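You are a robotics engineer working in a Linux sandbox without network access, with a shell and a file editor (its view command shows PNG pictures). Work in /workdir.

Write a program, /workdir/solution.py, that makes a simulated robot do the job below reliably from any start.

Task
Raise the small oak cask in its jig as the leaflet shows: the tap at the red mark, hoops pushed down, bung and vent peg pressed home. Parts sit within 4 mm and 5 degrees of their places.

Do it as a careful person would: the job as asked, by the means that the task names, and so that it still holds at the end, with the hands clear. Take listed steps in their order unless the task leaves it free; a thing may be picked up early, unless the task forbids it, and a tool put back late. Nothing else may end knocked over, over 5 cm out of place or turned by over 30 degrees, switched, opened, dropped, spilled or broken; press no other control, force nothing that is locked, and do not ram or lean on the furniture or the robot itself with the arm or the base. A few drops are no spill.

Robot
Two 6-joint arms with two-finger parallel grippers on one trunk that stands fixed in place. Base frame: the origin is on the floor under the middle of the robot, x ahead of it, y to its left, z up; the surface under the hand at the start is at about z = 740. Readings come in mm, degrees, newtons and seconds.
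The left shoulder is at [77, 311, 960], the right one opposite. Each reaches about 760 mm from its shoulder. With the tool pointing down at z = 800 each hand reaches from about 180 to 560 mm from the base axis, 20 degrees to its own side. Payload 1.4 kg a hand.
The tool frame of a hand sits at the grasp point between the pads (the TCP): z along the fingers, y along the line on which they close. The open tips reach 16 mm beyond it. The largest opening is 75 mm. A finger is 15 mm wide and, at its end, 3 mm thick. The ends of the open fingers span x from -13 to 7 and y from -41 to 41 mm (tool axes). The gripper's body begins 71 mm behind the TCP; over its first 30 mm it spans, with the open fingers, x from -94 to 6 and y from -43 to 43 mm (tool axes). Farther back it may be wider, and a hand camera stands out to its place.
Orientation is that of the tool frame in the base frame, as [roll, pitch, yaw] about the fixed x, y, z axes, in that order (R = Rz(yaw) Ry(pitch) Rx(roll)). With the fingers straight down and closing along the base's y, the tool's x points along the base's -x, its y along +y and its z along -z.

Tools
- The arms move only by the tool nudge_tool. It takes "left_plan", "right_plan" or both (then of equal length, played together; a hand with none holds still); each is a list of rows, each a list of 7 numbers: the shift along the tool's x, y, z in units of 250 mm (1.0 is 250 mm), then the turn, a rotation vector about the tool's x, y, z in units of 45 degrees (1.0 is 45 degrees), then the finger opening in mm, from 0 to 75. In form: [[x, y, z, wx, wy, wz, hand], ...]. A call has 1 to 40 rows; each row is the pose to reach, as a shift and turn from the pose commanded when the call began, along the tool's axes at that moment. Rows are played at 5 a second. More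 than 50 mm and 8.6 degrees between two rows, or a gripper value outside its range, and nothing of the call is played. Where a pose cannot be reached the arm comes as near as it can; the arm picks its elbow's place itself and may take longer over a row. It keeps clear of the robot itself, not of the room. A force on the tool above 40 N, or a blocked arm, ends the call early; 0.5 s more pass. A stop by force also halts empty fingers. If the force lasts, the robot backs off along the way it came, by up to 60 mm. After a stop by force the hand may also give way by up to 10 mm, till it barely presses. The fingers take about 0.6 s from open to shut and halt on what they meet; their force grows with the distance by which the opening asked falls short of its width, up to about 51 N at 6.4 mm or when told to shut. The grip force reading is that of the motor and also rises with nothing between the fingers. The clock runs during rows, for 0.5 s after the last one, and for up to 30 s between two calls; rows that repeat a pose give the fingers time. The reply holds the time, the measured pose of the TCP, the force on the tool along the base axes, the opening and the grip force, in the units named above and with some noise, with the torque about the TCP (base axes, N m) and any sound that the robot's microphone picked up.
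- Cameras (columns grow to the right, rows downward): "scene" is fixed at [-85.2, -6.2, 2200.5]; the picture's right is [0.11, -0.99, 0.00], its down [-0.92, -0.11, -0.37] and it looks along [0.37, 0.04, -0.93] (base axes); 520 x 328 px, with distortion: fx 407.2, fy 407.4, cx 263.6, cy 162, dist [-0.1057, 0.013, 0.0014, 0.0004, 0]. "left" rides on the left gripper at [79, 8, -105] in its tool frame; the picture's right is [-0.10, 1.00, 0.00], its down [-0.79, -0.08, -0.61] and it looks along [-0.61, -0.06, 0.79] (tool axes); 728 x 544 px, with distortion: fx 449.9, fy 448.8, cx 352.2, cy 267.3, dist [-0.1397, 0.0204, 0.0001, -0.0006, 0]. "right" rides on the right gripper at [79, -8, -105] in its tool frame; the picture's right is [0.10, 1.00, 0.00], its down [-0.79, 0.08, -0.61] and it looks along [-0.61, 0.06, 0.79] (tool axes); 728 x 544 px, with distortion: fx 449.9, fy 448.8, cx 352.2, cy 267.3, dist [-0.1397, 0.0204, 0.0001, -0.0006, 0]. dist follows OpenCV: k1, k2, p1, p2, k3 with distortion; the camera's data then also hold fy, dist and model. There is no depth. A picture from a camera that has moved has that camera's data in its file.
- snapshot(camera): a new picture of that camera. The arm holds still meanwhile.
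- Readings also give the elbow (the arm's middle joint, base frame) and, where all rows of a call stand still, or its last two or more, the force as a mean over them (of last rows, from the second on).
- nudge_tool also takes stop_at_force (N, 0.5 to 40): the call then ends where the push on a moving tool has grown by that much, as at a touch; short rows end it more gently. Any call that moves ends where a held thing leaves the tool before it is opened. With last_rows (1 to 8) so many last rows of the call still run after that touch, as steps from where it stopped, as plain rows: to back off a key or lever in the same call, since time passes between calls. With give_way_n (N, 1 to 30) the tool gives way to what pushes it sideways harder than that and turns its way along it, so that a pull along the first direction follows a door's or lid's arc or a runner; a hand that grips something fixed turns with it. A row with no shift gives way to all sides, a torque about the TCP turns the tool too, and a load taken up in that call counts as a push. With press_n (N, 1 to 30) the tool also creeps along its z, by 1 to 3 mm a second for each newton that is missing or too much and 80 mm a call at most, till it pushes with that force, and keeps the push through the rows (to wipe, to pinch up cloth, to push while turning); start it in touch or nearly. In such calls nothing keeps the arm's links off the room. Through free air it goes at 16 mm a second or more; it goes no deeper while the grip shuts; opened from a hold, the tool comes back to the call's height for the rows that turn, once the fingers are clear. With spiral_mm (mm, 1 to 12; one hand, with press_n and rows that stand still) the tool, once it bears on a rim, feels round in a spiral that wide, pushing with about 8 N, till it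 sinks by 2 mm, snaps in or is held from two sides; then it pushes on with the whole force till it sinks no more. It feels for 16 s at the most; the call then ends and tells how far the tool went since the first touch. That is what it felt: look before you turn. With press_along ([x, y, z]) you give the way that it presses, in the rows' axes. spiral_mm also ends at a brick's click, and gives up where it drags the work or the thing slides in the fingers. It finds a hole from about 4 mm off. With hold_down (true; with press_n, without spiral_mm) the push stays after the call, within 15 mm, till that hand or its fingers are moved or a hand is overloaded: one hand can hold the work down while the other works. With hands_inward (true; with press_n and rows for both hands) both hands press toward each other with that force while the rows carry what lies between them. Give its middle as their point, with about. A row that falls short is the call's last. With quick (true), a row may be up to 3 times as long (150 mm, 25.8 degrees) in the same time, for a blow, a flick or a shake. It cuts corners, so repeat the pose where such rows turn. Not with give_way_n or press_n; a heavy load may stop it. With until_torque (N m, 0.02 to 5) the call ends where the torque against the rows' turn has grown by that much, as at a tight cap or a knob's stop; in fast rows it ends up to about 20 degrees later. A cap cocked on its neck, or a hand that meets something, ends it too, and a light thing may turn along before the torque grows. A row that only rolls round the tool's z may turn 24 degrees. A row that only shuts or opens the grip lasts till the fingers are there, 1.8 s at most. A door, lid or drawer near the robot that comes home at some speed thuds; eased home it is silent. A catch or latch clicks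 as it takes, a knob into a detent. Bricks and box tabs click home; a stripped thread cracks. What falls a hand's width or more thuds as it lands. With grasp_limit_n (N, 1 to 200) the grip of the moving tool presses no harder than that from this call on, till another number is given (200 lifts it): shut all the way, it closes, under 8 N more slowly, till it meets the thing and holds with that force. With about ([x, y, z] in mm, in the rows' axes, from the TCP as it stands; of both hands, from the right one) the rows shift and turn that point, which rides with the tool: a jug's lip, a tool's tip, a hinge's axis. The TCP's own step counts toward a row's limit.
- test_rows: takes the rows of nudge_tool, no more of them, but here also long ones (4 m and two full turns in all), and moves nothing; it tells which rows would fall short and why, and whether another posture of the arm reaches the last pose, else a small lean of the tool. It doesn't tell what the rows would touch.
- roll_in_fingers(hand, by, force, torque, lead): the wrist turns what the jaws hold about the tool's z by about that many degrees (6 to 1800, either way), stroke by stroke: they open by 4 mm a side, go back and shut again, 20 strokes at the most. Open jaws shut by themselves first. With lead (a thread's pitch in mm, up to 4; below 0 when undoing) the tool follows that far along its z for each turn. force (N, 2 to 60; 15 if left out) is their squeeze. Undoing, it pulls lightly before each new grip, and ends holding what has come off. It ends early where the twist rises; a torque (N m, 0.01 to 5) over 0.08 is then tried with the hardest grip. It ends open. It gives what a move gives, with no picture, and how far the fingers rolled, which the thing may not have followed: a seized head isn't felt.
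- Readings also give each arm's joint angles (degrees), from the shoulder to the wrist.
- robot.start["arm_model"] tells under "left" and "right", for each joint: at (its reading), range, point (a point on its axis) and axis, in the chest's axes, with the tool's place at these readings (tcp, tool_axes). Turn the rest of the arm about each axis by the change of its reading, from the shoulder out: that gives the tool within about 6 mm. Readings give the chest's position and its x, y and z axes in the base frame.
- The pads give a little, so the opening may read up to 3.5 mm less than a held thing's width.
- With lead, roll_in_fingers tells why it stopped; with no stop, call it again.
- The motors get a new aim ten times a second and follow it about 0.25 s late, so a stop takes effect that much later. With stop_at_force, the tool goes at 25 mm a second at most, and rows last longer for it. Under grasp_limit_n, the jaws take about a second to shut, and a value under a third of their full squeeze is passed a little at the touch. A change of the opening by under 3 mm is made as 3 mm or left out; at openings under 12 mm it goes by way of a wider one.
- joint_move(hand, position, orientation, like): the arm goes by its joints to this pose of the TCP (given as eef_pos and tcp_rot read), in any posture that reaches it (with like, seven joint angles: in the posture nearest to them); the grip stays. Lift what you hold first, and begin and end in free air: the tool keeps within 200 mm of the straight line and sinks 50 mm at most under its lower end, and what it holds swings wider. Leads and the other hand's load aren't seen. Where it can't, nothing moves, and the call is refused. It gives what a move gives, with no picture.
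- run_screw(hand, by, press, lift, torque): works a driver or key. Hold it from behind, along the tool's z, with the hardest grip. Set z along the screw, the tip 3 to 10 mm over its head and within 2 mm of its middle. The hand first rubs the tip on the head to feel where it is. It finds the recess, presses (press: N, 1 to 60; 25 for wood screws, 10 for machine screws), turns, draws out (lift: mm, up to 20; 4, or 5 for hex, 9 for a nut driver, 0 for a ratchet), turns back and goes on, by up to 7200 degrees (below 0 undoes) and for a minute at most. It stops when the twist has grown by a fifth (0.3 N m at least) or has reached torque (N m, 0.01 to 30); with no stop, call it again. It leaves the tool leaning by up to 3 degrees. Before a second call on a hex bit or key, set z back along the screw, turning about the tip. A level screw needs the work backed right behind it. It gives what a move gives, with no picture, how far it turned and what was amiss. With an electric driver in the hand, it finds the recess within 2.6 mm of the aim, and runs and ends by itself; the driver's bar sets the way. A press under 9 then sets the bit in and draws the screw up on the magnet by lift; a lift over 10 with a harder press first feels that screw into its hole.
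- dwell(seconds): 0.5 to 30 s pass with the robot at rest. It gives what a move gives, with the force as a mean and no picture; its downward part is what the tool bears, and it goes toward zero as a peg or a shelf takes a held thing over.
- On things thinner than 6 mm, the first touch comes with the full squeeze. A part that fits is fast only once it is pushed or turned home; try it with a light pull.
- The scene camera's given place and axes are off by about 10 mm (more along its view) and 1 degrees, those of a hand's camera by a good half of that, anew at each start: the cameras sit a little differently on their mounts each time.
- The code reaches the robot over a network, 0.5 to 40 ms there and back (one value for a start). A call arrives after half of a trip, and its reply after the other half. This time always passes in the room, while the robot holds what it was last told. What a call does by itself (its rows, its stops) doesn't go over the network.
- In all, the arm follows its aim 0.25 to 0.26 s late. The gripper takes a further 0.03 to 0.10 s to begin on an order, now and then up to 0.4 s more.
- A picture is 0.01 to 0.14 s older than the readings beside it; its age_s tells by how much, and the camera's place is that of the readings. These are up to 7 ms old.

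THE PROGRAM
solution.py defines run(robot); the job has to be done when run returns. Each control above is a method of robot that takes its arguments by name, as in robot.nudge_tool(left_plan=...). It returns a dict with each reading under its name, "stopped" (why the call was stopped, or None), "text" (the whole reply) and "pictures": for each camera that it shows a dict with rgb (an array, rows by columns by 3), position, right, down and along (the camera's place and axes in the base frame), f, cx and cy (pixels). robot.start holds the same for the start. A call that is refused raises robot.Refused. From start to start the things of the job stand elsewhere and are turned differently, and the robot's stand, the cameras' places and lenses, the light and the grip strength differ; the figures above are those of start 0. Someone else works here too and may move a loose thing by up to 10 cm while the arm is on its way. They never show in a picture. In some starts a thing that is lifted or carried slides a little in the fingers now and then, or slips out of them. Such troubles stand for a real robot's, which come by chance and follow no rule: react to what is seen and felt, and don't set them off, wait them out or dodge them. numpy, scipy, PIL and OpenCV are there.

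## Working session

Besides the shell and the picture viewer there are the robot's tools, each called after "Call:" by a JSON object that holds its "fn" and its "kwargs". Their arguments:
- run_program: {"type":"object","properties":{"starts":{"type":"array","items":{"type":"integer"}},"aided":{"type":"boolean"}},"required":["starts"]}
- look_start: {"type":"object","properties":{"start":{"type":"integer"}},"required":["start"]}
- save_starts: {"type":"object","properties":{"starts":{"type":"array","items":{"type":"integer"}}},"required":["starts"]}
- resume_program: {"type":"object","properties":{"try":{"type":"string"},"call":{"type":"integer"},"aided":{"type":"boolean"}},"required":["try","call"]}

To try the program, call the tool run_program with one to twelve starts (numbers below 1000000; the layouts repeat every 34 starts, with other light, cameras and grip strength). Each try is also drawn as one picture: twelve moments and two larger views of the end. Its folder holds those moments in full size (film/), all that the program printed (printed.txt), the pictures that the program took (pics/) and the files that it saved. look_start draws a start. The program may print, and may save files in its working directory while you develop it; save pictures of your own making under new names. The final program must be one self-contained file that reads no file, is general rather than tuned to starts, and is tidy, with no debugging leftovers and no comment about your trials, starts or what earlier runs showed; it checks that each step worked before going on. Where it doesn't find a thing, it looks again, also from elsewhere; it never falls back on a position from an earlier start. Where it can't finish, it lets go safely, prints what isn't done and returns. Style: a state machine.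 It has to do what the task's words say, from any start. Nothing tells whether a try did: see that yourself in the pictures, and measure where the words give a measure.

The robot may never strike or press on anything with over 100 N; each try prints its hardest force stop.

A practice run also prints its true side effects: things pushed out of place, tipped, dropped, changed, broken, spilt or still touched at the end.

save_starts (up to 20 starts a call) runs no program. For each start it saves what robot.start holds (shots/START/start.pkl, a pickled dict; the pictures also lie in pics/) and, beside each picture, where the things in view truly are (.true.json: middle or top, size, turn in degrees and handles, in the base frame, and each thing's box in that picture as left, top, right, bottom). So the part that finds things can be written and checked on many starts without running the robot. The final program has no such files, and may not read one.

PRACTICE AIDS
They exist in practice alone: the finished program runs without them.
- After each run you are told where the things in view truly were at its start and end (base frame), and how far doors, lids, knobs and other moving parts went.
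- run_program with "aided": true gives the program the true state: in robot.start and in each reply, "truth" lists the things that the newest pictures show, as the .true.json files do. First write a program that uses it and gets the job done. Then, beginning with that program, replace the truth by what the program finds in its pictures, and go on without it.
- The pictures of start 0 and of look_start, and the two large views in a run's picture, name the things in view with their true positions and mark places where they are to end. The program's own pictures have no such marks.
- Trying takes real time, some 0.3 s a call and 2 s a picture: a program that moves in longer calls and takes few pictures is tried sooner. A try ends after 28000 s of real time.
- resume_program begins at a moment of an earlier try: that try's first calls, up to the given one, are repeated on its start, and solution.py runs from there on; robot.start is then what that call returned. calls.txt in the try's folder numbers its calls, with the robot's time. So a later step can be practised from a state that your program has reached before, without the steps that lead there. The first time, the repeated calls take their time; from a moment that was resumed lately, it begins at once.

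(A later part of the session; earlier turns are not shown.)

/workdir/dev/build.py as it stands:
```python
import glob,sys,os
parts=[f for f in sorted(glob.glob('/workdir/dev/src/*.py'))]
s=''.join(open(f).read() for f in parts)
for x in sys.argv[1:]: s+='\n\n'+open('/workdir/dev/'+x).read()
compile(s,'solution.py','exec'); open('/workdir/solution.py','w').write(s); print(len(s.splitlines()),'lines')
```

```bash
cd /workdir/dev; cat src/75_plan.py src/80_handle.py
```

```text
# ---------------------------------------------------------------- the order of the staves

SLOTS = shift(0, 0, 15) @ turn(2, 180 + 36 * np.arange(10))
FOOT = np.array([57.6, 0.0, 0.0])


def approach(before, after):
    """From where, in a slot's frame, a stave comes in past the neighbours that are there."""
    return np.array([(4, 9, 22)[int(before) + int(after)], 8 * (int(before) - int(after)), 30.0])


def slot_of(cell, stave):
    """The slot in which a stave stands, or None."""
    jig = cell.bodies["jig"]
    if stave.stand is not jig or stave not in cell.staves():
        return None
    return int(norm(apply(jig.pose @ SLOTS, [FOOT])[:, 0] - apply(stave.pose, FOOT)).argmin())


def way_in(cell, slot):
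    filled = [slot_of(cell, stave) for stave in cell.staves()]
    return approach((slot - 1) % 10 in filled, (slot + 1) % 10 in filled)


class StavePlanner:
    """Finds in which order, and by which arm and grasp, the staves can be brought to their slots.

    Places are the ten slots and the spots of the staves outside. The cask is taken apart in thought, by a
    beam search; a slot out of direct reach is served by way of a free one, where the grasp is changed.
    Slots remote from the watching arm are best filled before those that would screen them from it.
    """

    def __init__(self, cell):
        standing = {slot_of(cell, stave): stave for stave in cell.staves()}
        slots = cell.bodies["jig"].pose @ SLOTS
        self.places = [standing.get(k) or Body("slot", STAVE, slots[k]) for k in range(10)]
        self.places += [stave for stave in cell.staves() if stave not in self.places]
        self.now = np.array([place.name != "slot" for place in self.places])
        self.ways = [(arm, pinch, k) for arm in cell.arms.values() for pinch in STAVE_PINCHES for k in range(len(pinch.poses))]
        with cell.without(*self.places):
            tables = [self.tables(arm, pinch) for arm in cell.arms.values() for pinch in STAVE_PINCHES]
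        self.take, self.put, self.close, self.take_past, self.put_past = map(np.concatenate, zip(*tables))
        side = np.array([[1 if arm.hand == "left" else -1] for arm, _, _ in self.ways])
        self.remote = np.maximum(0.2 + np.cos(np.radians(heading(slots[:, :, 0]) - 35 * side)), 0)
        self.screen = np.maximum(-0.5 - np.cos(np.radians(heading(slots[:, :, 0]) - 65 * side)), 0)

    def tables(self, arm, pinch):
        """Costs by grasp and place: of taking, putting and closing a gap, and of doing so past each other place."""
        count = len(self.places)
        take, put, close = np.full((3, len(pinch.poses), count), np.inf)
        past = np.zeros((2, len(pinch.poses), count, count))
        for k, place in enumerate(self.places):
            if lying(place):
                giver = arm.cell.other(arm)
                fetching = min(20 + norm(place.centre() - giver.kinematics.base) / 20,
                               *(grasp_costs(giver, place, each).min() for each in LYING_PINCHES[place.shape]))
                take[:, k] = np.where((pinch is BY_FACES) & (pinch.costs < 1.7), fetching + 3 * pinch.costs, np.inf)
                past[0, :, k, 10:] = [4 * (norm(other.centre() - place.centre()) < 200) for other in self.places[10:]]
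                continue
            tools, slot = place.pose @ pinch.poses, k < 10
            lift = place.pose[:3, :3] @ approach(0, 0) if slot else pinch.lift * UP
            take[:, k] = rate(arm, tools, pinch.opening, lift) + pinch.costs
            if slot:
                put[:, k] = take[:, k] - pinch.costs
                close[:, k] = strain(arm, tools, place.pose[:3, :3] @ approach(1, 1))[1] + 3
            able = np.isfinite(take[:, k])
            for table, width, least in zip(past, (pinch.opening, pinch.width + RELEASE), (1.5, 0.3)) if able.any() else ():
                with arm.unbiased():
                    points, radii = arm.spheres(strain(arm, tools[able], lift)[0], width)
                for j, other in enumerate(self.places):
                    if norm(other.pose[:2, 3] - place.pose[:2, 3]) < 350 and (j != k or pinch is not BY_FACES):
                        local = apply(inv(other.pose), points)
                        gap = other.shape.distance(local.reshape(-1, 3), np.resize(radii, local.size // 3))
                        table[able, k, j] = nearness(gap.reshape(local.shape[:-1]).min((0, 2)), least)
            past[1, :, k, 10:][:, [norm(other.centre() - place.centre()) < 25 for other in self.places[10:]]] = np.inf
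        own = np.diagonal(past, axis1=2, axis2=3).copy()
        past[:, :, range(count), range(count)] = 0
        return take + own[0], put + own[1], close, past[0], past[1]

    def undo(self, state, movable, sources):
        """The moves that can have led to a state of the places, each as (cost, way, from, to)."""
        ends, moves = np.flatnonzero(state[:10] & movable[:10]), []
        starts = np.flatnonzero(~state & sources)
        if len(ends) and len(starts):
            closing = state[(ends - 1) % 10] & state[(ends + 1) % 10]
            put = self.put[:, ends] + self.put_past[:, ends][..., state].max(-1) + np.where(closing, self.close[:, ends], 0)
            put += 7 * self.remote[:, ends] * (self.screen @ state[:10])[:, None] ** 2
            beside = np.where(state, self.take_past[:, starts], 0)
            for i, end in enumerate(ends):
                cost = put[:, i:i + 1] + self.take[:, starts] + np.delete(beside, end, -1).max(-1) + 4
                moves += [(least, way, start, end) for least, way, start in zip(cost.min(0), cost.argmin(0), starts)
                          if np.isfinite(least)]
        return moves

    def first_move(self):
        """The first move of the best plan: for the tap stave until it stands at the mark, then for all the rest."""
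        tap = np.array([place.shape is TAP_STAVE for place in self.places])
        slot = np.arange(len(tap)) < 10
        if tap[0]:
            fixed, goal = tap, slot
        else:
            fixed = self.now & ~tap
            goal = fixed | (np.arange(len(tap)) == 0)
        beam, known, best = [(0.0, goal, None)], {goal.tobytes()}, (np.inf, None)
        for _ in range((self.now & ~fixed & ~slot).sum() + 7):
            found = {}
            for spent, state, _ in beam:
                for cost, *move in self.undo(state, ~fixed, (slot | self.now) & ~fixed):
                    earlier = state.copy()
                    earlier[move[1:]] = True, False
                    key = earlier.tobytes()
                    if (earlier == self.now).all():
                        best = min(best, (spent + cost, move), key=lambda pair: pair[0])
                    elif key not in known and spent + cost < found.get(key, best)[0]:
                        found[key] = spent + cost, earlier, move
            beam = sorted(found.values(), key=lambda item: item[0] + 12 * (self.now & ~item[1]).sum())[:150]
            known.update(state.tobytes() for _, state, _ in beam)
        if best[1] is None:
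            raise Trouble("the staves cannot all be brought to their slots")
        way, start, end = best[1]
        arm, pinch, k = self.ways[way]
        return SimpleNamespace(arm=arm, body=self.places[start], pinch=pinch, grasp=pinch.poses[k], hold=pinch.holds[k],
                               slot=int(end), cost=best[0])


# ---------------------------------------------------------------- handling

IN_HAND = np.array([1.3, 1.2, 1.3, 0.5, 1.5, 0.5])
STANDING = np.array([0.5, 1.2, 0.4, 0.5, 1.6, 0.8])


def footing(cell):
    """The jig and what lies at the foot of the cask, as marks for the cameras."""
    return [body for body in cell.group(cell.bodies["jig"]) if body.pose[2, 3] < TABLE + 40 and body not in cell.staves()]


def offset(target, body, point=(0, 0, 0)):
    """How far a point of a body is from where a target pose has it, in the target's axes."""
    return apply(inv(target) @ body.pose, point) - point


def loose_camera(view, middle, doubt, riders=()):
    return Loose(view, doubt * np.array([1, 1, 0.6, 0.16, 0.16, 0.16]), inv(view.pose) @ shift(*middle), riders)


def align(cell, view, anchors, middle, doubt=3.0):
    """Corrects the pose of a fresh view, and of its arm near a point, against things whose places are known."""
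    arm = cell.arms[view.hand]
    if anchors:
        loose = loose_camera(view, middle, doubt, [arm.held] if arm.held else [])
        if not any(seen(result, 0.55) for result in fit([view], anchors, cell.scene, [loose], [loose]).values()):
            loose.set(np.zeros(6))
    arm.local = view.pose @ inv(arm.calibration.tool(view.q) @ arm.calibration.mount())
    return view


def locate(cell, views, anchors, body, sigma, pivot=np.eye(4), doubt=3.0):
    """Fits a body to fresh views, which are aligned with the anchors. Returns whether it was seen.

    A poor fit is tried again with more freedom. If it stays poor, the body keeps its pose.
    """
    middle, anchors = body.centre(), [anchor for anchor in anchors if anchor is not body]
    for view in views:
        align(cell, view, anchors, middle, doubt)
    trials = [(0.45, {thing: thing.pose for thing in (body, *views)})]
    for freedom in (1, 3):
        loose = Loose(body, freedom * np.asarray(sigma), pivot)
        cameras = [loose_camera(view, middle, doubt) for view in views if anchors]
        quality = fit(views, [*anchors, body], cell.scene, [loose, *cameras], [loose])[body].overall
        trials.append((quality - 0.03 * (freedom - 1), {thing: thing.pose for thing in (body, *views)}))
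        for thing, at in trials[0][1].items():
            thing.pose = at
        if quality > 0.64:
            break
    best = max(trials, key=lambda trial: trial[0])
    for thing, at in best[1].items():
        thing.pose = at
    for view in views:
        align(cell, view, [], middle)
    for arm in cell.arms.values():
        if arm.held is body:
            arm.take(body)
        arm.carry()
    return best is not trials[0]


def sight_held(cell, arm, eyes, anchors, doubt=1.0):
    """Corrects where an arm's load is, from the cameras of some arms."""
    return locate(cell, [cell.look(eye) for eye in eyes], anchors, arm.held, doubt * IN_HAND, inv(arm.grip) @ shift(0, 0, 10))


def go(cell, arm, posture, opening=None):
    """Travels to a posture; the other arm is parked first if it is in the way."""
    other = cell.other(arm)
    arm.local = np.eye(4)
    if not other.held and apart(arm.spheres(posture[None]), other.spheres(other.q))[0] < 45:
        cell.park(other)
    try:
        arm.travel(posture, opening)
    except NoWay:
        cell.park(other)
        arm.travel(posture, opening)


def watch(cell, arm, points, skip=(), planned=(), along=np.zeros(3), elevation=(15, 60)):
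    """Brings an arm's camera to where it sees the points, clear of the postures planned for the other arm.

    A line of sight that follows the given direction is preferred. If there is no such place, the arm is parked.
    Returns whether it watches.
    """
    other, middle = cell.other(arm), points.mean(0)
    arm.local = np.eye(4)
    for distance in ((180, 300), (280, 430)):
        options = np.r_[[arm.q], cell.viewpoints(arm, middle, distance, elevation, 12000, 170)]
        for posture in planned:
            options = options[apart(arm.spheres(options), other.spheres(posture)) > 45] if len(options) else options
        if not len(options):
            continue
        gaps, shown = arm.gaps(options), cell.visible(arm, options, points, skip).mean(1)
        sight = (arm.tool(options) @ arm.calibration.mount())[:, :3, 3] - middle
        merit = 8 * shown - norm(sight) / 100 - norm((options - arm.q) * arm.LEVER) / 700
        merit += 0.4 * (options == arm.q).all(1) + np.minimum(gaps, 40) / 30 + np.abs(unit(sight[:, :2]) @ along[:2])
        rise = np.degrees(np.arcsin(unit(sight)[:, 2]))
        able = (gaps > 18) & (shown > 0.2) & (rise > elevation[0] - 5) & (rise < elevation[1] + 5)
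        for posture in options[able][np.argsort(-merit[able])[:3]]:
            with suppress(NoWay):
                if (posture != arm.q).any():
                    arm.travel(posture, 75)
                return True
    cell.park(arm)
    return False


def reach_for(cell, move):
    """Brings the open fingers round a part, looking at it twice on the way."""
    arm, body, pinch = move.arm, move.body, move.pinch
    in_jig = body.stand is cell.bodies["jig"]
    anchors = footing(cell) if in_jig else cell.group(body.stand)
    go(cell, arm, arm.calibration.solve(raised(body.pose @ move.grasp, pinch.lift))[0], pinch.opening)
    for height, doubt in ((pinch.depth + 5, 4.0), (0, 1.5)):
        if body.shape in (STAVE, TAP_STAVE) and anchors:
            sigma, pivot = np.array([1, 1, 0.3, 0.5, 0.7, 1]) * (1 + in_jig * doubt / 4), shift(*FOOT)
        elif anchors:
            sigma, pivot = [1.5, 1.5, 0.5, 0.6, 0.6, 1], np.eye(4)
        else:
            sigma, pivot = doubt * np.array([1, 1, 0.6, 0.16, 0.16, 0.5]), shift(*apply(move.grasp, [0, 0, 10]))
        if not locate(cell, [cell.look(arm)], anchors, body, sigma, pivot, doubt):
            raise Trouble(f"the {body.name} is not where it was")
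        arm.settle(raised(body.pose @ move.grasp, height), 1.5 + height / 8, (0, 0, 12), 2 if height else 3)


def pick(cell, move):
    """Takes a part, from where it sits or from the other hand, and lifts it clear."""
    arm, giver, body, pinch = move.arm, cell.other(move.arm), move.body, move.pinch
    slot = slot_of(cell, body)
    away = pinch.lift * UP if slot is None else body.pose[:3, :3] @ way_in(cell, slot)
    reach_for(cell, move)
    hold = move.hold
    arm.shut(pinch.width, squeeze=pinch.squeeze)
    if pinch is BY_FACES and not 6 < arm.width < 9.2:
        hold = raised(hold, 3.5 * np.sign(arm.width - 8))
        arm.set_opening(pinch.opening)
        arm.settle(body.pose @ hold, 1.5, (0, 0, 12), 2)
        arm.shut(pinch.width)
    if not 0.55 * pinch.width < arm.width < pinch.width + 4:
        let_go(arm, pinch)
        raise Trouble(f"the fingers have missed the {body.name}")
    body.pose, body.stand = arm.tool() @ inv(hold), None
    arm.take(body)
    if giver.held is body:
        giver.take(None)
        giver.set_opening(65)
        giver.slide(giver.tool() @ shift(0, 0, -35))
    arm.ease(raised(arm.tool(), 24), fade=0)
    arm.slide(raised(arm.tool(), away - 24 * UP))


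def bring(cell, arm, pinch, targets):
    """Carries the held part to above the best of its targets, and returns that one."""
    index = cheapest(arm, arm.held, pinch, inv(arm.grip)[None], np.zeros(1), targets)[2]
    if index is None:
        raise Trouble(f"the {arm.held.name} cannot be set down as it is held")
    go(cell, arm, arm.calibration.solve(raised(targets[index], pinch.lift) @ inv(arm.grip))[0])
    return targets[index]


def within_reach(arm, targets, point):
    """The least tip of the held part about one of its points that lets the arm reach all the targets."""
    a, b = grid(*[np.arange(-4, 4.1, 0.5)] * 2)
    tips = shift(*point) @ turn(0, a) @ turn(1, b) @ shift(*-point)
    room = arm.solve(targets[:, None] @ tips @ inv(arm.grip))[1].min(0)
    return tips[np.argmax(np.minimum(room, 5) - 0.7 * np.hypot(a, b))]


def steer(arm, target, point=(0, 0, 0), within=1.0, tries=3):
    """Moves the held part through free air to a pose, with most care for one of its points."""
    arm.settle(target @ inv(arm.grip), within, apply(arm.grip, point), tries)


def bear(arm, target, force, point=(0, 0, 0), fade=2, tremor=1.5):
    """Moves the held part to a pose while one of its points pushes with a force (N, in the pose's axes)."""
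    arm.ease(target @ inv(arm.grip), 2.0, target[:3, :3] @ force, apply(arm.grip, point), fade, tremor)


def stir(arm, target, radius, down):
    """Rubs the held part round a pose under a light push, so that it finds its hole."""
    spiral = ring(radius, 0, 12)[np.arange(13) % 12] * np.interp(range(13), [0, 2, 8, 12], [0.3, 1, 1, 0])[:, None]
    arm.ease(target @ shift(*spiral.T) @ inv(arm.grip), 4.0, -down * UP, arm.grip[:3, 3], 2, 1.5)


def let_go(arm, pinch):
    """Opens the fingers a little and lifts them off."""
    arm.take(None)
    arm.ease(arm.tool(), fade=4, tremor=1.2)
    arm.set_opening(pinch.width + RELEASE)
    arm.ease(raised(arm.tool(), pinch.depth + 4), fade=0, tremor=1.5)
    arm.slide(raised(arm.tool(), pinch.lift - pinch.depth - 4))


def back_off(arm):
    """Frees a hand that may be in touch with something: empty fingers open a little, and the hand rises."""
    if not arm.held and arm.opening < 1:
        arm.set_opening(arm.width + RELEASE)
    if arm.gaps(arm.q[None], skip=[arm.cell.other(arm)])[0] < 10:
        with suppress(Trouble):
            arm.slide(raised(arm.tool(), 25))


FINGERTIP = np.array([(x, y, 15.8) for x in (-3.9, 6.3) for y in (-1.6, 1.6)])


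def poke(cell, body, spot, ways, force, flank=0.0):
    """Brings the closed fingertips down to a spot, and from there along some ways while they push on a body.

    It is the fingers' flank so high above their tips that keeps to the line. Returns whether an arm can do so.
    """
    toward, lean, roll = grid(np.arange(0, 360, 30), np.arange(5, 66, 10), np.arange(0, 360, 30))
    turns = turn(2, toward) @ turn(1, lean) @ turn(2, roll) @ DOWN
    tips = FINGERTIP[(apply(turns, FINGERTIP) @ (unit(force) - 0.3 * UP)).argmax(1)]
    tools = shift(*(spot - flank * turns[:, :3, 2] / turns[:, 2:3, 2] * [1, 1, 0]).T) @ turns @ shift(*-tips.T)
    costs = [rate(arm, tools, 0, 30) + rate(arm, raised(tools, ways[-1]), 0, 0, [body], 0.5) for arm in cell.arms.values()]
    costs = np.array(costs) + (lean / 35) ** 2 - 2 * turns[:, :3, 2] @ unit(force)
    if np.isinf(costs).all():
        return False
    which, best = np.unravel_index(costs.argmin(), costs.shape)
    arm, tool = cell.arms[HANDS[which]], tools[best]
    go(cell, arm, arm.calibration.solve(raised(tool, 30))[0], 0)
    align(cell, cell.look(arm), cell.group(body.stand) or [body], spot, 2.0)
    arm.settle(tool, 2.0, tips[best], 2)
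    for way in ways:
        arm.ease(raised(tool, way), 3.0, force, tips[best], 3, 1.6)
    relieved = raised(tool, ways[-1] - unit(force) * (ways[-1] @ unit(force)))
    arm.ease(relieved, 5.0, fade=0)
    arm.slide(raised(relieved, 30))
    return True
```

```bash
cd /workdir/dev; cat src/82_fetch.py src/85_steps.py src/87_top.py
```

```text
# ---------------------------------------------------------------- parts that are hard to get at

def clearance(cell, body, poses):
    """How far a body would keep from all other things at each of some poses."""
    return cell.gaps(apply(poses, body.shape.skin()), 0.0, [body], floor=0)


def square_up(cell, move):
    """Turns the bottom where it lies, by closing the fingers askew on its bar."""
    arm, body = move.arm, move.body
    reach_for(cell, move)
    arm.shut(16, 17.0)
    turned = arm.tool() @ inv(move.hold)
    body.pose = on_table(*turned[:2, 3], heading(turned[:, 0]), body.pose[2, 3] - TABLE)
    arm.set_opening(40)
    arm.slide(raised(arm.tool(), 30))
    if not locate(cell, [cell.look(arm)], [], body, [6, 6, 1, 0.3, 0.3, 6]):
        raise Trouble("the bottom has not turned as meant")


def shove(cell, body, arm):
    """Pushes a part over the table toward an arm and into open space: a hoop from inside, anything else from behind."""
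    ways = np.concatenate([ring(length, 0, 36) for length in (45, 80)])
    gaps = np.array([clearance(cell, body, shift(*(share * ways).T) @ body.pose) for share in np.linspace(0, 1, 5)])
    far = norm((body.centre() + ways - arm.kinematics.base)[:, :2])
    costs = np.maximum(np.abs(far - 420), 80) + 0.1 * norm(ways) - np.minimum(gaps[-1], 50) / 3
    free = np.flatnonzero(gaps.min(0) > np.minimum(gaps[0] - 1, 4))
    for way in ways[free[np.argsort(costs[free])]]:
        behind = ((body.centre() - apply(body.pose, body.shape.corners)) @ unit(way)).max()
        start, slack = (behind - 45, 35) if body.shape in (IRON, COPPER) else (-behind - 15, 10)
        spot = np.r_[body.centre()[:2], TABLE + 6] + start * unit(way)
        if poke(cell, body, spot, [0 * way, way + slack * unit(way)], -3 * UP, 13):
            body.pose = raised(body.pose, way)
            return
    raise Trouble(f"the fingertips cannot get at the {body.name}")


def meeting(cell, move, hold):
    """A posture in which the other arm, with a given hold, offers the stave upright to the move's arm; or None."""
    arm, giver = move.arm, cell.other(move.arm)
    places = on_table(*grid(range(300, 551, 50), range(-150, 151, 50), range(0, 360, 20), range(190, 400, 50))) @ shift(*-FOOT)
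    (giving, first), (taking, second) = strain(giver, places @ hold, 0), strain(arm, places @ move.grasp, move.pinch.lift)
    cost = first + second
    for k in np.argsort(cost)[:min(40, np.isfinite(cost).sum())]:
        with giver.unbiased(), arm.unbiased():
            spheres = giver.spheres(giving[:1, k], 65), arm.spheres(taking[0, k], move.pinch.opening)
        if apart(*spheres)[0] > 35 and all(cell.gaps(*each, [move.body]) > 25 for each in spheres):
            return giving[0, k]
    return None


def plan_offer(cell, move):
    """The cheapest grasp by which the other arm can pick up a lying stave and offer it; None if there is none."""
    giver = cell.other(move.arm)
    ways = [(cost, pinch, k) for pinch in LYING_PINCHES[move.body.shape]
            for k, cost in enumerate(grasp_costs(giver, move.body, pinch)) if np.isfinite(cost)]
    for _, pinch, k in sorted(ways, key=lambda way: way[0])[:60]:
        if meeting(cell, move, pinch.holds[k]) is not None:
            return SimpleNamespace(arm=giver, body=move.body, pinch=pinch, grasp=pinch.poses[k], hold=pinch.holds[k])
    return None


def offer(cell, move):
    """Has the other arm, which holds the stave, present it to the move's arm."""
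    giver = cell.other(move.arm)
    sight_held(cell, giver, [giver], [], 2.5)
    posture = meeting(cell, move, inv(giver.grip))
    if posture is None:
        raise Trouble(f"the {move.body.name} cannot be handed over as it is held")
    go(cell, giver, posture)


def set_aside(cell, arm):
    """Puts the held part down on a free spot of the table."""
    body = arm.held
    pinch = SimpleNamespace(width=arm.width, depth=18, lift=40)
    level = pose(body.pose[:3, :3], -body.pose[:3, :3] @ body.shape.middle)
    spots = on_table(*grid(range(380, 641, 20), range(-320, 481, 20), range(0, 360, 90)))
    spots = spots @ raised(level, -apply(level, body.shape.corners)[:, 2].min())
    gaps = clearance(cell, body, spots)
    spot = bring(cell, arm, pinch, spots[gaps > 0.8 * gaps.max()])
    arm.ease(spot @ inv(arm.grip), force=-UP, point=apply(arm.grip, body.shape.middle))
    let_go(arm, pinch)


# ---------------------------------------------------------------- putting parts in place

RIM = 165.0
SEATS = {"first iron hoop": 15.0, "bottom": 29.0, "copper hoop": 106.8, "second iron hoop": 145.0,
         "head": 153.0, "bung": 161.0, "peg": 176.0}
ENTRIES = {**SEATS, "copper hoop": RIM, "second iron hoop": RIM, "head": RIM, "bung": 174.0, "peg": 189.0}


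def entries(cell, body):
    """The poses in which a part other than a stave may meet the jig or the cask."""
    return cell.bodies["jig"].pose @ shift(0, 0, ENTRIES[body.name]) @ (turn(2, [90, -90]) if body.shape is BOTTOM else AROUND)


def is_home(cell, body):
    """Whether a part is where it belongs in the end."""
    if body.name not in SEATS:
        foot = norm(apply(cell.bodies["jig"].pose @ SLOTS, [FOOT])[:, 0] - apply(body.pose, FOOT))
        return foot.min() < 3.5 and tilt(body.pose) < 7
    errors = untwist(inv(raised(entries(cell, body), SEATS[body.name] - ENTRIES[body.name])) @ body.pose)
    error = errors[np.abs(errors[:, 5]).argmin()]
    return norm(error[:3]) < 3.5 and (norm(error[3:]) < 4.5 or body.shape is not BOTTOM and tilt(body.pose) < 6)


def lay_in_jig(cell, move):
    """Sets the held hoop or bottom down in the jig."""
    arm, body, anchors = move.arm, move.body, footing(cell)
    if body.shape is BOTTOM:
        sight_held(cell, arm, [arm], [], 2.5)
    target = bring(cell, arm, move.pinch, entries(cell, body))
    for _ in range(3):
        for height, doubt in ((17, 2.5), (12, 1.0)):
            sight_held(cell, arm, [arm], anchors, doubt)
            steer(arm, raised(target, height), within=height / 12)
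        bear(arm, raised(target, -1), -2.5 * UP, fade=6, tremor=1.8)
        if offset(target, body)[2] < 3:
            break
        arm.ease(raised(arm.tool(), 17))
    let_go(arm, move.pinch)
    body.pose = target
    if not locate(cell, [cell.look(arm)], anchors, body, [1, 1, 0.3, 0.3, 0.3, 1.5 * (body.shape is BOTTOM)]) or not is_home(cell, body):
        raise Trouble(f"the {body.name} is not seen to lie as it should")
    body.pose = target @ twist(untwist(inv(target) @ body.pose) * [1, 1, 0, 0, 0, 1] * (body.shape is BOTTOM))


def feel_for_groove(arm, seat, tip, free_side):
    """Puts the held stave's foot on the hoop, slides it inward until it drops, and lets it down along the hoop.

    Returns where the foot has got to, in the seat's frame.
    """
    def foot():
        return offset(seat, arm.held, FOOT)

    def push(x, y, z, outward, down, fade=2):
        bear(arm, seat @ shift(x, y * free_side, z) @ tip, [outward, 0, -down], FOOT, fade)

    push(6, 0, 19, 0, 1.2)
    for side, inward, down in ((0, 0.5, 1.6), (1.5, 0.9, 1.6), (1.5, 0.3, 3), (3.5, 1.4, 1.6), (3, 0.3, 3), (-2, 1.4, 2), (-1.5, 0.3, 4)):
        if foot()[2] > 17.5 and foot()[0] > -8:
            push(0, side, 19.5, -inward, down)
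    for side, outward, down in ((0, 0.1, 1), (1.5, 0.6, 2.5), (-1.5, -0.3, 4), (0, 0, 7)):
        before = np.inf
        while (down == 1 or foot()[2] > 2.8) and foot()[0] < 3.5 + 20 * (down == 1) and foot()[2] < min(18.5, before - 1.5):
            before = foot()[2]
            push(0.3, side, max(before - 4, 0), outward, down, 1)
    return foot()


def stand_in_slot(cell, move):
    """Sets the held stave in its slot, while the other arm watches."""
    arm, other, stave, jig, anchors = move.arm, cell.other(move.arm), move.body, cell.bodies["jig"], footing(cell)
    seat, way = jig.pose @ SLOTS[move.slot], way_in(cell, move.slot)
    stations = seat @ shift(*np.array([way * [1.5, 1.5, 1], way, [6, 0, 27], [0, 0, 0]]).T)
    planned, room = arm.calibration.solve(stations @ within_reach(arm, stations[1:], FOOT) @ inv(arm.grip))
    first = 0 if room[0] > 8 and arm.gaps(planned[:1], skip=[other])[0] > 6 else 1
    go(cell, arm, planned[first])
    marks = np.r_[apply(stave.pose, [(62, y, z) for y in (-17, 17) for z in (0, 5, 60, 135)]),
                  apply(seat, [(66, y, 22) for y in (-25, 0, 25)]), apply(jig.pose, ring(100, 14, 4, 45))]
    eyes = [other] * watch(cell, other, marks, [stave], planned[first:], 1.5 * arm.tool()[:3, 1]) + [arm]
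    sight_held(cell, arm, eyes, anchors, 1.3)
    aim = seat
    for attempt in range(5):
        tip = within_reach(arm, stations[2:], FOOT)
        for x in (15, 6, 6, 6) if way[0] > 12 and attempt == 0 else (6, 6, 6):
            steer(arm, aim @ shift(x, 0, 27) @ tip, FOOT, 1.8, 2)
            sight_held(cell, arm, eyes[:1], anchors, 0.6)
            if (np.abs(offset(aim, stave, FOOT)[:2] - [6, 0]) < [3, 2]).all():
                break
        foot = feel_for_groove(arm, aim, tip, (np.sign(way[1]) or 1) * (-1) ** (attempt // 2))
        if foot[2] < 3.5:
            break
        arm.ease(np.array([raised(stave.pose, 29 - foot[2]), aim @ shift(8, 0, 29) @ tip]) @ inv(arm.grip), fade=0)
        aim = aim @ shift(-6 if foot[2] < 11 and foot[0] > 2 else 4 if foot[0] < -6 else 0, 0, 0)
    else:
        arm.ease(stations[1] @ tip @ inv(arm.grip), fade=0)
        raise Trouble(f"the {stave.name} has not gone into the groove")
    if abs(foot[1]) > 1.5:
        bear(arm, aim @ shift(0, -0.5 * foot[1], foot[2]) @ tip, [0, 0, -0.9], FOOT, 4)
    let_go(arm, move.pinch)
    stave.pose = seat
    view = cell.look(eyes[0])
    if not locate(cell, [view], anchors, stave, STANDING, shift(*FOOT)) and expect(view, stave, cell.scene(view)).firm.sum() > 25:
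        raise Trouble(f"the {stave.name} does not stand in its slot")


# ---------------------------------------------------------------- the top of the cask

def leaning(cell, slots, angles):
    return cell.bodies["jig"].pose @ SLOTS[slots] @ shift(*FOOT) @ turn(1, angles) @ shift(*-FOOT)


def view_cask(cell, height, elevation):
    """A picture of the cask round some height above the jig, by the arm that can take it; aligned with the jig."""
    jig = cell.bodies["jig"]
    marks = apply(jig.pose, np.r_[ring(75, height, 12), ring(110, 14, 4, 45)])
    for arm in sorted(cell.arms.values(), key=lambda arm: norm(arm.tool()[:2, 3] - jig.pose[:2, 3])):
        if not arm.held and watch(cell, arm, marks, elevation=elevation):
            return align(cell, cell.look(arm), footing(cell), marks[:12].mean(0))
    raise Trouble("no camera can get a view of the cask")


def measure_leans(cell):
    """By how many degrees each stave leans outward, judged by the bright line of its rim; 0 where that does not show."""
    view, angles = view_cask(cell, RIM, (45, 85)), np.arange(-2, 8, 0.2)
    a, r = grid(np.radians(np.linspace(-13, 13, 7)), [58.8, 54.3, 63.8])
    rims = apply(leaning(cell, np.arange(10)[:, None], angles), np.c_[r * np.cos(a), r * np.sin(a), 150 + 0 * r])
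    pixels, shown = view.shows(rims.reshape(-1, len(r), 3))
    light, shown = [each.reshape(10, len(angles), 7, 3) for each in (sample(view.light()[1], pixels).mean(-1), shown)]
    ridge = np.sort((light[..., 0] - light[..., 1:].max(-1)) * shown.all(-1), -1)[..., -4]
    leans = np.maximum(angles[ridge.argmax(1)], 0) * (ridge.max(1) > 0.2)
    for stave in cell.staves():
        stave.pose = leaning(cell, slot_of(cell, stave), leans[slot_of(cell, stave)])
    return leans


def push_stave(cell, slot, start, end, force):
    """Pushes the top of a stave along a radius of the cask."""
    stave = next(stave for stave in cell.staves() if slot_of(cell, stave) == slot)
    seat = cell.bodies["jig"].pose @ SLOTS[slot]
    way = (end - start) * seat[:3, 0]
    poke(cell, stave, apply(seat, [start, 0, 139]), [way], force * unit(way))


def gather_staves(cell):
    """Gets the staves ready for the copper hoop.

    The tap stave never stays upright by itself. Pushed right out, it draws the lower hoop against the staves
    across from it, which stands them up. Those at the sides are pushed in.
    """
    leans = measure_leans(cell)
    if leans[3:8].max() > 1.7:
        push_stave(cell, 0, 42, 66, 0.7)
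        leans = measure_leans(cell)
    sides = [slot for slot in (2, 3, 7, 8) if leans[slot] > 2.4]
    for slot in sides:
        push_stave(cell, slot, 71 + 2.5 * leans[slot], 63, 0.2)
    if sides:
        measure_leans(cell)


def crown(cell):
    """What stands at the top of the cask, as marks for the cameras."""
    marks = [body for body in cell.group(cell.bodies["jig"]) if body.pose[2, 3] > TABLE + 100]
    return marks if cell.bodies["head"] in marks else marks + cell.staves()


def hover(cell, arm, pinch, anchors):
    """Lines the held part up just above where it enters the cask. Returns that pose, and the arms that watch."""
    body, other = arm.held, cell.other(arm)
    target = bring(cell, arm, pinch, entries(cell, body))
    marks = apply(target, np.r_[ring(body.shape.half[0] + 2, 1, 8), ring(body.shape.half[0] + 2, 12, 8)])
    planned = [arm.q, arm.calibration.solve(raised(target, -10) @ inv(arm.grip))[0]]
    eyes = [other] * watch(cell, other, marks, [body], planned, arm.tool()[:3, 1], (25, 65)) + [arm]
    sight_held(cell, arm, eyes, anchors, 2.0)
    steer(arm, raised(target, 13), within=2.0, tries=2)
    if not sight_held(cell, arm, eyes, anchors, 0.8):
        raise Trouble(f"the {body.name} is not seen in the fingers")
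    return target, eyes


def work_in(arm, target, azimuth, steps):
    """Takes the held part through steps that shift and tip it toward an azimuth.

    A step gives the shift, the height, the tip that lowers that side, and the forces toward that side and down;
    without forces it goes through free air. Returns the height that the part has got to.
    """
    side = turn(2, azimuth - heading(target[:, 0]))
    for out, z, tip, *forces in steps:
        at = target @ side @ shift(out, 0, z) @ turn(1, tip) @ inv(side)
        if forces:
            bear(arm, at, forces[0] * side[:3, 0] - forces[1] * UP)
        else:
            steer(arm, at, within=max(z / 2, 2.5), tries=2)
    return offset(target, arm.held)[2]


def lift_off(cell, arm, target, eyes, anchors):
    """Takes the held part back up after it has failed to go in, and looks at it anew."""
    work_in(arm, target, 0, [(0, max(offset(target, arm.held)[2], -8), 0), (0, 13, 0)])
    sight_held(cell, arm, eyes, anchors)


def hoop_heights(cell, view, hoop):
    """Heights above the jig of a hoop's lower edge along the side that faces a camera, where its colour shows."""
    jig, radius = cell.bodies["jig"].pose, hoop.shape.half[0]
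    heights = SEATS[hoop.name] + np.arange(-12, 66 if hoop.shape is COPPER else 30, 0.5)
    a, z = grid(np.radians(heading(apply(inv(jig), view.pose[:3, 3])) + np.linspace(-48, 48, 25)), heights)
    pixels, shown = view.shows(apply(jig, np.c_[radius * np.cos(a), radius * np.sin(a), z]).reshape(25, -1, 3))
    contrast = (TONES[hoop.shape.tubes[0][4]] - TONES[KIND["oak"]]) * [0, 1, 1]
    metal = sample(view.light()[1], pixels) @ TO_TONES @ contrast / (contrast @ contrast)
    step = ndimage.convolve1d(metal, np.repeat([0.1, -0.1], 10), mode="nearest") * ndimage.minimum_filter1d(shown, 21)
    step = step.reshape(5, 5, -1).mean(1)
    return heights[step.argmax(1)][step.max(1) > 0.3]


def check_hoop(cell, hoop):
    """Makes sure by sight that a hoop is down on its seat."""
    hoop.pose = cell.bodies["jig"].pose @ shift(0, 0, SEATS[hoop.name])
    for elevation in ((15, 40), (45, 60)):
        heights = hoop_heights(cell, view_cask(cell, SEATS[hoop.name] + 8, elevation), hoop)
        if len(heights) > 1 and abs(np.median(heights) - SEATS[hoop.name]) < 3.5:
            return
    raise Trouble(f"the {hoop.name} is not seen on its seat")


def check_seated(cell, body, eyes, anchors):
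    """Makes sure by sight that the head, the bung or the peg is home."""
    seat = body.pose = cell.bodies["jig"].pose @ shift(0, 0, SEATS[body.name])
    if not locate(cell, [cell.look(eye) for eye in eyes], anchors, body, [1, 1, 2, 1, 1, 0.01]) or not is_home(cell, body):
        raise Trouble(f"the {body.name} is not seen on its seat")
    body.pose = seat


def fit_copper_hoop(cell, move):
    """Hooks the hoop over the leaning tap stave, draws it across the others and works it down."""
    arm, hoop, jig, anchors = move.arm, move.body, cell.bodies["jig"], footing(cell)
    target, eyes = hover(cell, arm, move.pinch, anchors)
    tap, lean = heading(jig.pose[:, 0]) + 180, next(tilt(stave.pose) for stave in cell.staves() if stave.shape is TAP_STAVE)
    for out in max(2.55 * lean, 6) + np.array([-1, 2, 5]):
        hooking = [(out, 13, 8), (out, 1, 8), (-3.5, 0, 8, 0, 0), (-3.5, -6, 2.5, 0, 0.2), (-3.5, -15, 0, 0, 0.3)]
        if work_in(arm, target, tap, hooking) < -6.5:
            work_in(arm, target, tap, [(-3, -21, -2, 0, 0.3), (-2, -27, -6, 0, 0.5)])
            sight_held(cell, arm, eyes[:1], anchors)
            if apply(inv(target) @ hoop.pose, ring(68, 0, 24))[:, 2].min() < -25:
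                break
        lift_off(cell, arm, target, eyes, anchors)
    else:
        raise Trouble("the copper hoop has not gone over the staves")
    let_go(arm, move.pinch)
    for stave in cell.staves():
        stave.pose = jig.pose @ SLOTS[slot_of(cell, stave)]
    check_hoop(cell, hoop)


def fit_top_hoop(cell, move):
    """Hooks the hoop over the rim across from the fingers, and pushes it down."""
    arm, anchors = move.arm, crown(cell)
    target, eyes = hover(cell, arm, move.pinch, anchors)
    across = heading(target[:3, 3] - arm.tool()[:3, 3])
    steps = [(5, 13, 5), (5, 1.5, 5), (0, -0.5, 5, -0.6, 0.1), (0, -4, 1.5, -0.5, 0.7), (0, -8, 0, 0, 0.7)]
    for aside in (0, 60, -60):
        if work_in(arm, target, across + aside, steps) < -4.5:
            break
        lift_off(cell, arm, target, eyes, anchors)
    else:
        raise Trouble("the top hoop has not gone over the rim")
    let_go(arm, move.pinch)
    check_hoop(cell, move.body)


def set_head(cell, move):
    """Dips one edge of the head inside the rim, slides it up to the staves and presses it down level."""
    arm, anchors = move.arm, crown(cell)
    target, eyes = hover(cell, arm, move.pinch, anchors)
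    near = heading(arm.kinematics.base - target[:3, 3])
    steps = [(-5, 10, 5), (-5, 0, 5, 0, 0.2), (0, -2, 5, 0.7, 0.2), (0, -4, 1.5, 0.6, 0.8), (0, -12, 0, 0, 1.5)]
    for aside in (0, 120, -120):
        if work_in(arm, target, near + aside, steps) < -4.5:
            break
        lift_off(cell, arm, target, eyes, anchors)
    else:
        raise Trouble("the head has not gone inside the rim")
    work_in(arm, target, 0, [(0, -12, 0, 0, 3), (0, -12, 0, 0, 0.5)])
    let_go(arm, move.pinch)
    check_seated(cell, move.body, eyes, anchors)


def press_plug(cell, move):
    """Feels the bung or the peg into its hole and presses it until it snaps home.

    One that was picked up lying is only stood in its hole, to be taken anew from above. Returns whether it is home.
    """
    arm, plug, anchors = move.arm, move.body, crown(cell)
    target, eyes = hover(cell, arm, move.pinch, anchors)
    for _ in range(4):
        steer(arm, raised(target, 5))
        sight_held(cell, arm, eyes, anchors, 0.5)
        steer(arm, raised(target, 4))
        bear(arm, raised(target, -2), -0.8 * UP)
        for radius in (2.5, 5):
            if offset(target, plug)[2] > -2.5:
                stir(arm, raised(target, -2), radius, 0.8)
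        bear(arm, raised(target, -3), -4 * UP)
        if offset(target, plug)[2] < -4:
            break
        lift_off(cell, arm, target, eyes, anchors)
    else:
        raise Trouble(f"the {plug.name} has not found its hole")
    if move.pinch is not PINCHES[plug.shape]:
        let_go(arm, move.pinch)
        return False
    arm.shut(move.pinch.width)
    cell.snapped = False
    for force in (14, 22, 32):
        if not cell.snapped:
            arm.thrust(raised(target, -11) @ inv(arm.grip), -force * UP, arm.grip[:3, 3])
    bear(arm, raised(target, -13), -0.5 * UP, fade=4)
    let_go(arm, move.pinch)
    check_seated(cell, plug, eyes, anchors)
    return True
```

```bash
cd /workdir/dev; cat src/89_search.py src/90_job.py; cat ed.py lg.sh x1.py
```

```text
# ---------------------------------------------------------------- finding a lost part

SEATED, FLAT, PROPPED = [1.5, 1.5, 1.5, 1, 1, 2], [5, 5, 1, 1, 1, 6], [5, 5, 6, 7, 7, 6]


def follow_stand(cell, views, stand):
    """Checks that a rack or the tray is where it was, or finds where it has been moved with all that sits in it."""
    seats = {body: inv(stand.pose) @ body.pose for body in cell.group(stand)}

    def put(at):
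        for body, seat in seats.items():
            body.pose = at @ seat

    moved = candidates(views, stand.shape, heading(stand.pose[:, 0]) + np.arange(-60, 61, 4), stand.pose[:2, 3], (130, 130), 4)
    trials = [(0, stand.pose)]
    for at in [stand.pose] + [at for at, _ in moved]:
        put(at)
        result = refine(cell, views, stand, [4, 4, 0.3, 0.08, 0.08, 3], [body for body in seats if body is not stand])
        trials.append((seen(result) * (result.share + np.mean(result.riders)), stand.pose))
    put(max(trials, key=lambda trial: trial[0])[1])


def fallen(views, body, middle, reach, count):
    """Guesses at where a part lies, on the table or propped on something low, each with its doubt."""
    guesses = []
    for roll, pitch in FALLEN.get(body.shape, [(0, 0)]):
        rest = resting(body.shape, roll, pitch)
        yaws, turns = (range(0, 180, 6), [0, 180]) if pitch else ([0], range(0, 180, 36) if body.shape is BOTTOM else [0])
        for at, _ in candidates(views, body.shape, yaws, middle[:2], reach, count, rest):
            for each in at @ inv(rest) @ turn(2, turns) @ rest:
                guesses += [(each, FLAT), (raised(each, 7), PROPPED)]
    return guesses


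def recognise(cell, views, body, guesses):
    """Gives a part the pose that fits best, starting from some guesses. Returns whether it is seen at all."""
    best, least = None, 0.55
    with cell.without(body):
        for at, sigma in guesses:
            trial = Body(body.name, body.shape, at)
            result = refine(cell, views, trial, sigma, pivot=inv(at) @ shift(*trial.centre()))
            merit = result.overall - 0.03 * (sigma is PROPPED)
            sunk = apply(trial.pose, body.shape.corners)[:, 2].min() < TABLE - 5
            known = any(norm(other.centre() - trial.centre()) < 6 for other in cell.bodies.values())
            if seen(result) and merit > least and not sunk and not known:
                best, least = trial.pose, merit
    body.pose = body.pose if best is None else best
    return best is not None


def look_over(cell, body, spots):
    """Pictures of some spots from above, with the known things masked that look like the part."""
    views = []
    for arm in cell.arms.values():
        views += filter(None, (look_down(cell, arm, spot) for spot in spots if cell.nearest(spot) is arm))
        cell.park(arm)
    alike = [other for other in cell.bodies.values() if other is not body and other.shape in (STAVE, TAP_STAVE, body.shape)]
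    for view in views:
        view.cover(apply(other.pose, other.shape.corners) for other in alike)
    return views


def search(cell, body, stand, origin):
    """Finds a part again: where it was last, back at its origin, moved along with its stand, or fallen."""
    last, middle, views = body.pose, body.centre(), []
    body.pose, body.stand = origin, stand
    for arm in sorted(cell.arms.values(), key=lambda arm: -arm.tool()[2, 3]):
        cell.park(arm)
    rounds = [(middle + ring(80, 0, 3), (middle, (200, 200))), (middle + ring(220, 0, 6, 30), (middle, (380, 380))),
              ([np.array(spot) for sweep in SWEEPS for spots in sweep.values() for spot in spots], WHOLE_TABLE)]
    for spots, region in rounds:
        with cell.wary():
            views += look_over(cell, body, spots)
        if stand not in (None, cell.bodies["jig"]):
            follow_stand(cell, views, stand)
        seat = body.pose
        guesses = [(seat, SEATED), (seat, PROPPED), (last, SEATED), (last, PROPPED)] + fallen(views, body, *region, 2)
        if recognise(cell, views, body, guesses):
            break
    else:
        raise Trouble(f"the {body.name} cannot be found")
    if norm(body.centre() - apply(seat, body.shape.middle)) < 6 and tilt(inv(seat) @ body.pose) < 6:
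        return
    body.stand, arm, near = None, cell.nearest(body.centre()), []
    for along in 3 * ring(1, 0, 4, heading(body.centre() - arm.kinematics.base) + 45)[:2]:
        if watch(cell, arm, apply(body.pose, body.shape.skin()[:16]), [body], along=along, elevation=(35, 65)):
            near.append(cell.look(arm))
    recognise(cell, views + near, body, [(body.pose, SEATED)] + fallen(views + near, body, body.centre(), (30, 30), 1))


# ---------------------------------------------------------------- the job

PLACERS = {"first iron hoop": lay_in_jig, "bottom": lay_in_jig, "copper hoop": fit_copper_hoop,
           "second iron hoop": fit_top_hoop, "head": set_head, "bung": press_plug, "peg": press_plug}
PATIENCE = 7


class Job:
    """The state machine. Each state is a method that does one step and returns the next state.

    survey -> choose -> [arrange | hand_over] -> fetch -> place -> choose ... -> finish
    A trouble leads to recover, and from there back to place, to search, or in the end to give_up.
    """

    def __init__(self, robot):
        self.cell = Cell(robot)
        self.surveyed, self.move, self.origin = False, None, None
        self.fewest, self.setbacks, self.trouble = np.inf, 0, None

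    def run(self, state):
        while state:
            try:
                state = state()
            except Exception as trouble:
                self.trouble, self.setbacks = trouble, self.setbacks + 1
                print(f"{state.__name__}: {trouble}")
                state = self.recover if self.setbacks < PATIENCE else self.give_up

    def remaining(self):
        """The parts that are not in place yet, in the leaflet's order."""
        parts = [self.cell.bodies[name] for name in SEATS]
        return [part for part in parts[:2] + self.cell.staves() + parts[2:] if part.stand is not self.cell.bodies["jig"]]

    def survey(self):
        with self.cell.wary():
            survey(self.cell)
        self.surveyed = True
        return self.choose

    def choose(self):
        cell, parts, self.move = self.cell, self.remaining(), None
        if len(parts) < self.fewest:
            self.fewest, self.setbacks = len(parts), 0
        if not parts:
            return self.finish
        if parts[0].shape is COPPER:
            gather_staves(cell)
        if parts[0].name in SEATS:
            self.move = plan_move(cell, parts[0], entries(cell, parts[0])) or SimpleNamespace(body=parts[0], arm=None)
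        else:
            self.move = StavePlanner(cell).first_move()
        body = self.move.body
        self.origin = body.stand, body.pose
        return self.arrange if self.move.arm is None else self.hand_over if lying(body) and body.name not in SEATS else self.fetch

    def arrange(self):
        """Turns or shoves a part that cannot be taken as it lies."""
        cell, body = self.cell, self.move.body
        self.setbacks += 1
        turning = body.shape is BOTTOM and plan_turn(cell, body, entries(cell, body))
        if self.setbacks > PATIENCE or body.centre()[2] > TABLE + 50:
            raise Trouble(f"the {body.name} cannot be brought within reach")
        if turning:
            square_up(cell, turning)
            return self.choose
        shove(cell, body, cell.other(self.move.arm) if self.move.arm else cell.nearest(body.centre()))
        return self.search

    def hand_over(self):
        """Has the other arm pick up a lying stave and hold it out upright."""
        if not self.cell.other(self.move.arm).held:
            lifting = plan_offer(self.cell, self.move)
            if lifting is None:
                return self.arrange
            pick(self.cell, lifting)
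        offer(self.cell, self.move)
        return self.fetch

    def fetch(self):
        pick(self.cell, self.move)
        return self.place

    def place(self):
        body = self.move.body
        if PLACERS.get(body.name, stand_in_slot)(self.cell, self.move) is not False:
            body.stand = self.cell.bodies["jig"]
        return self.choose

    def recover(self):
        """Lifts the hands clear and decides where to go on."""
        if not self.surveyed:
            return self.survey
        holder = next((arm for arm in self.cell.arms.values() if arm.held), None)
        for arm in self.cell.arms.values():
            back_off(arm)
        if holder is None:
            return self.search if self.move else self.choose
        if self.setbacks % 3 == 0:
            set_aside(self.cell, holder)
            return self.search
        return self.place if holder is self.move.arm else self.hand_over

    def search(self):
        body = self.move.body
        search(self.cell, body, *self.origin)
        if is_home(self.cell, body):
            body.stand = self.cell.bodies["jig"]
        return self.choose

    def finish(self):
        """Takes both hands clear of the work."""
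        for arm in sorted(self.cell.arms.values(), key=lambda arm: -arm.tool()[2, 3]):
            with suppress(Exception):
                self.cell.park(arm)

    def give_up(self):
        for arm in self.cell.arms.values():
            with suppress(Exception):
                if arm.held:
                    set_aside(self.cell, arm)
        undone = ", ".join(part.name for part in self.remaining()) if self.surveyed else "all parts"
        print(f"Giving up: {self.trouble}. Not in place: {undone}.")
        return self.finish


def run(robot):
    job = Job(robot)
    job.run(job.survey)
import re
def sub(f,a,b,n=1):
    s=open('/workdir/dev/src/'+f).read(); assert s.count(a)>=1,(f,a)
    if n: assert s.count(a)==n,(f,a,s.count(a))
    open('/workdir/dev/src/'+f,'w').write(s.replace(a,b))
def cut(f,start,end,new=''):
    s=open('/workdir/dev/src/'+f).read(); i=s.index(start); j=s.index(end,i+1) if end else len(s)
    open('/workdir/dev/src/'+f,'w').write(s[:i]+new+s[j:])
def app(f,t): open('/workdir/dev/src/'+f,'a').write(t)
#!/bin/bash
# lg.sh run from to : compact log between call numbers
awk -v a=$2 -v b=$3 '{n=substr($1,2)+0; if(n>=a&&n<=b)print}' /workdir/runs/$1/log.txt | grep -v -E "${4:- fit#|CKPT}" | sed -E 's/^\[([0-9]+) [0-9]+s [0-9]+s\] +/\1 /; s/(first|second) rack stave [0-9]/st/g; s/ +/ /g; s/\[ /[/g; s/ \]/]/g' | cut -c1-${5:-150}
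FIRST='search'
HOOK['choose']=lambda s: len(s.remaining())<14
```

```bash
cd /workdir/dev; cp -r src src_v5; python build.py dbg.py job.py
```

```text
2721 lines
```

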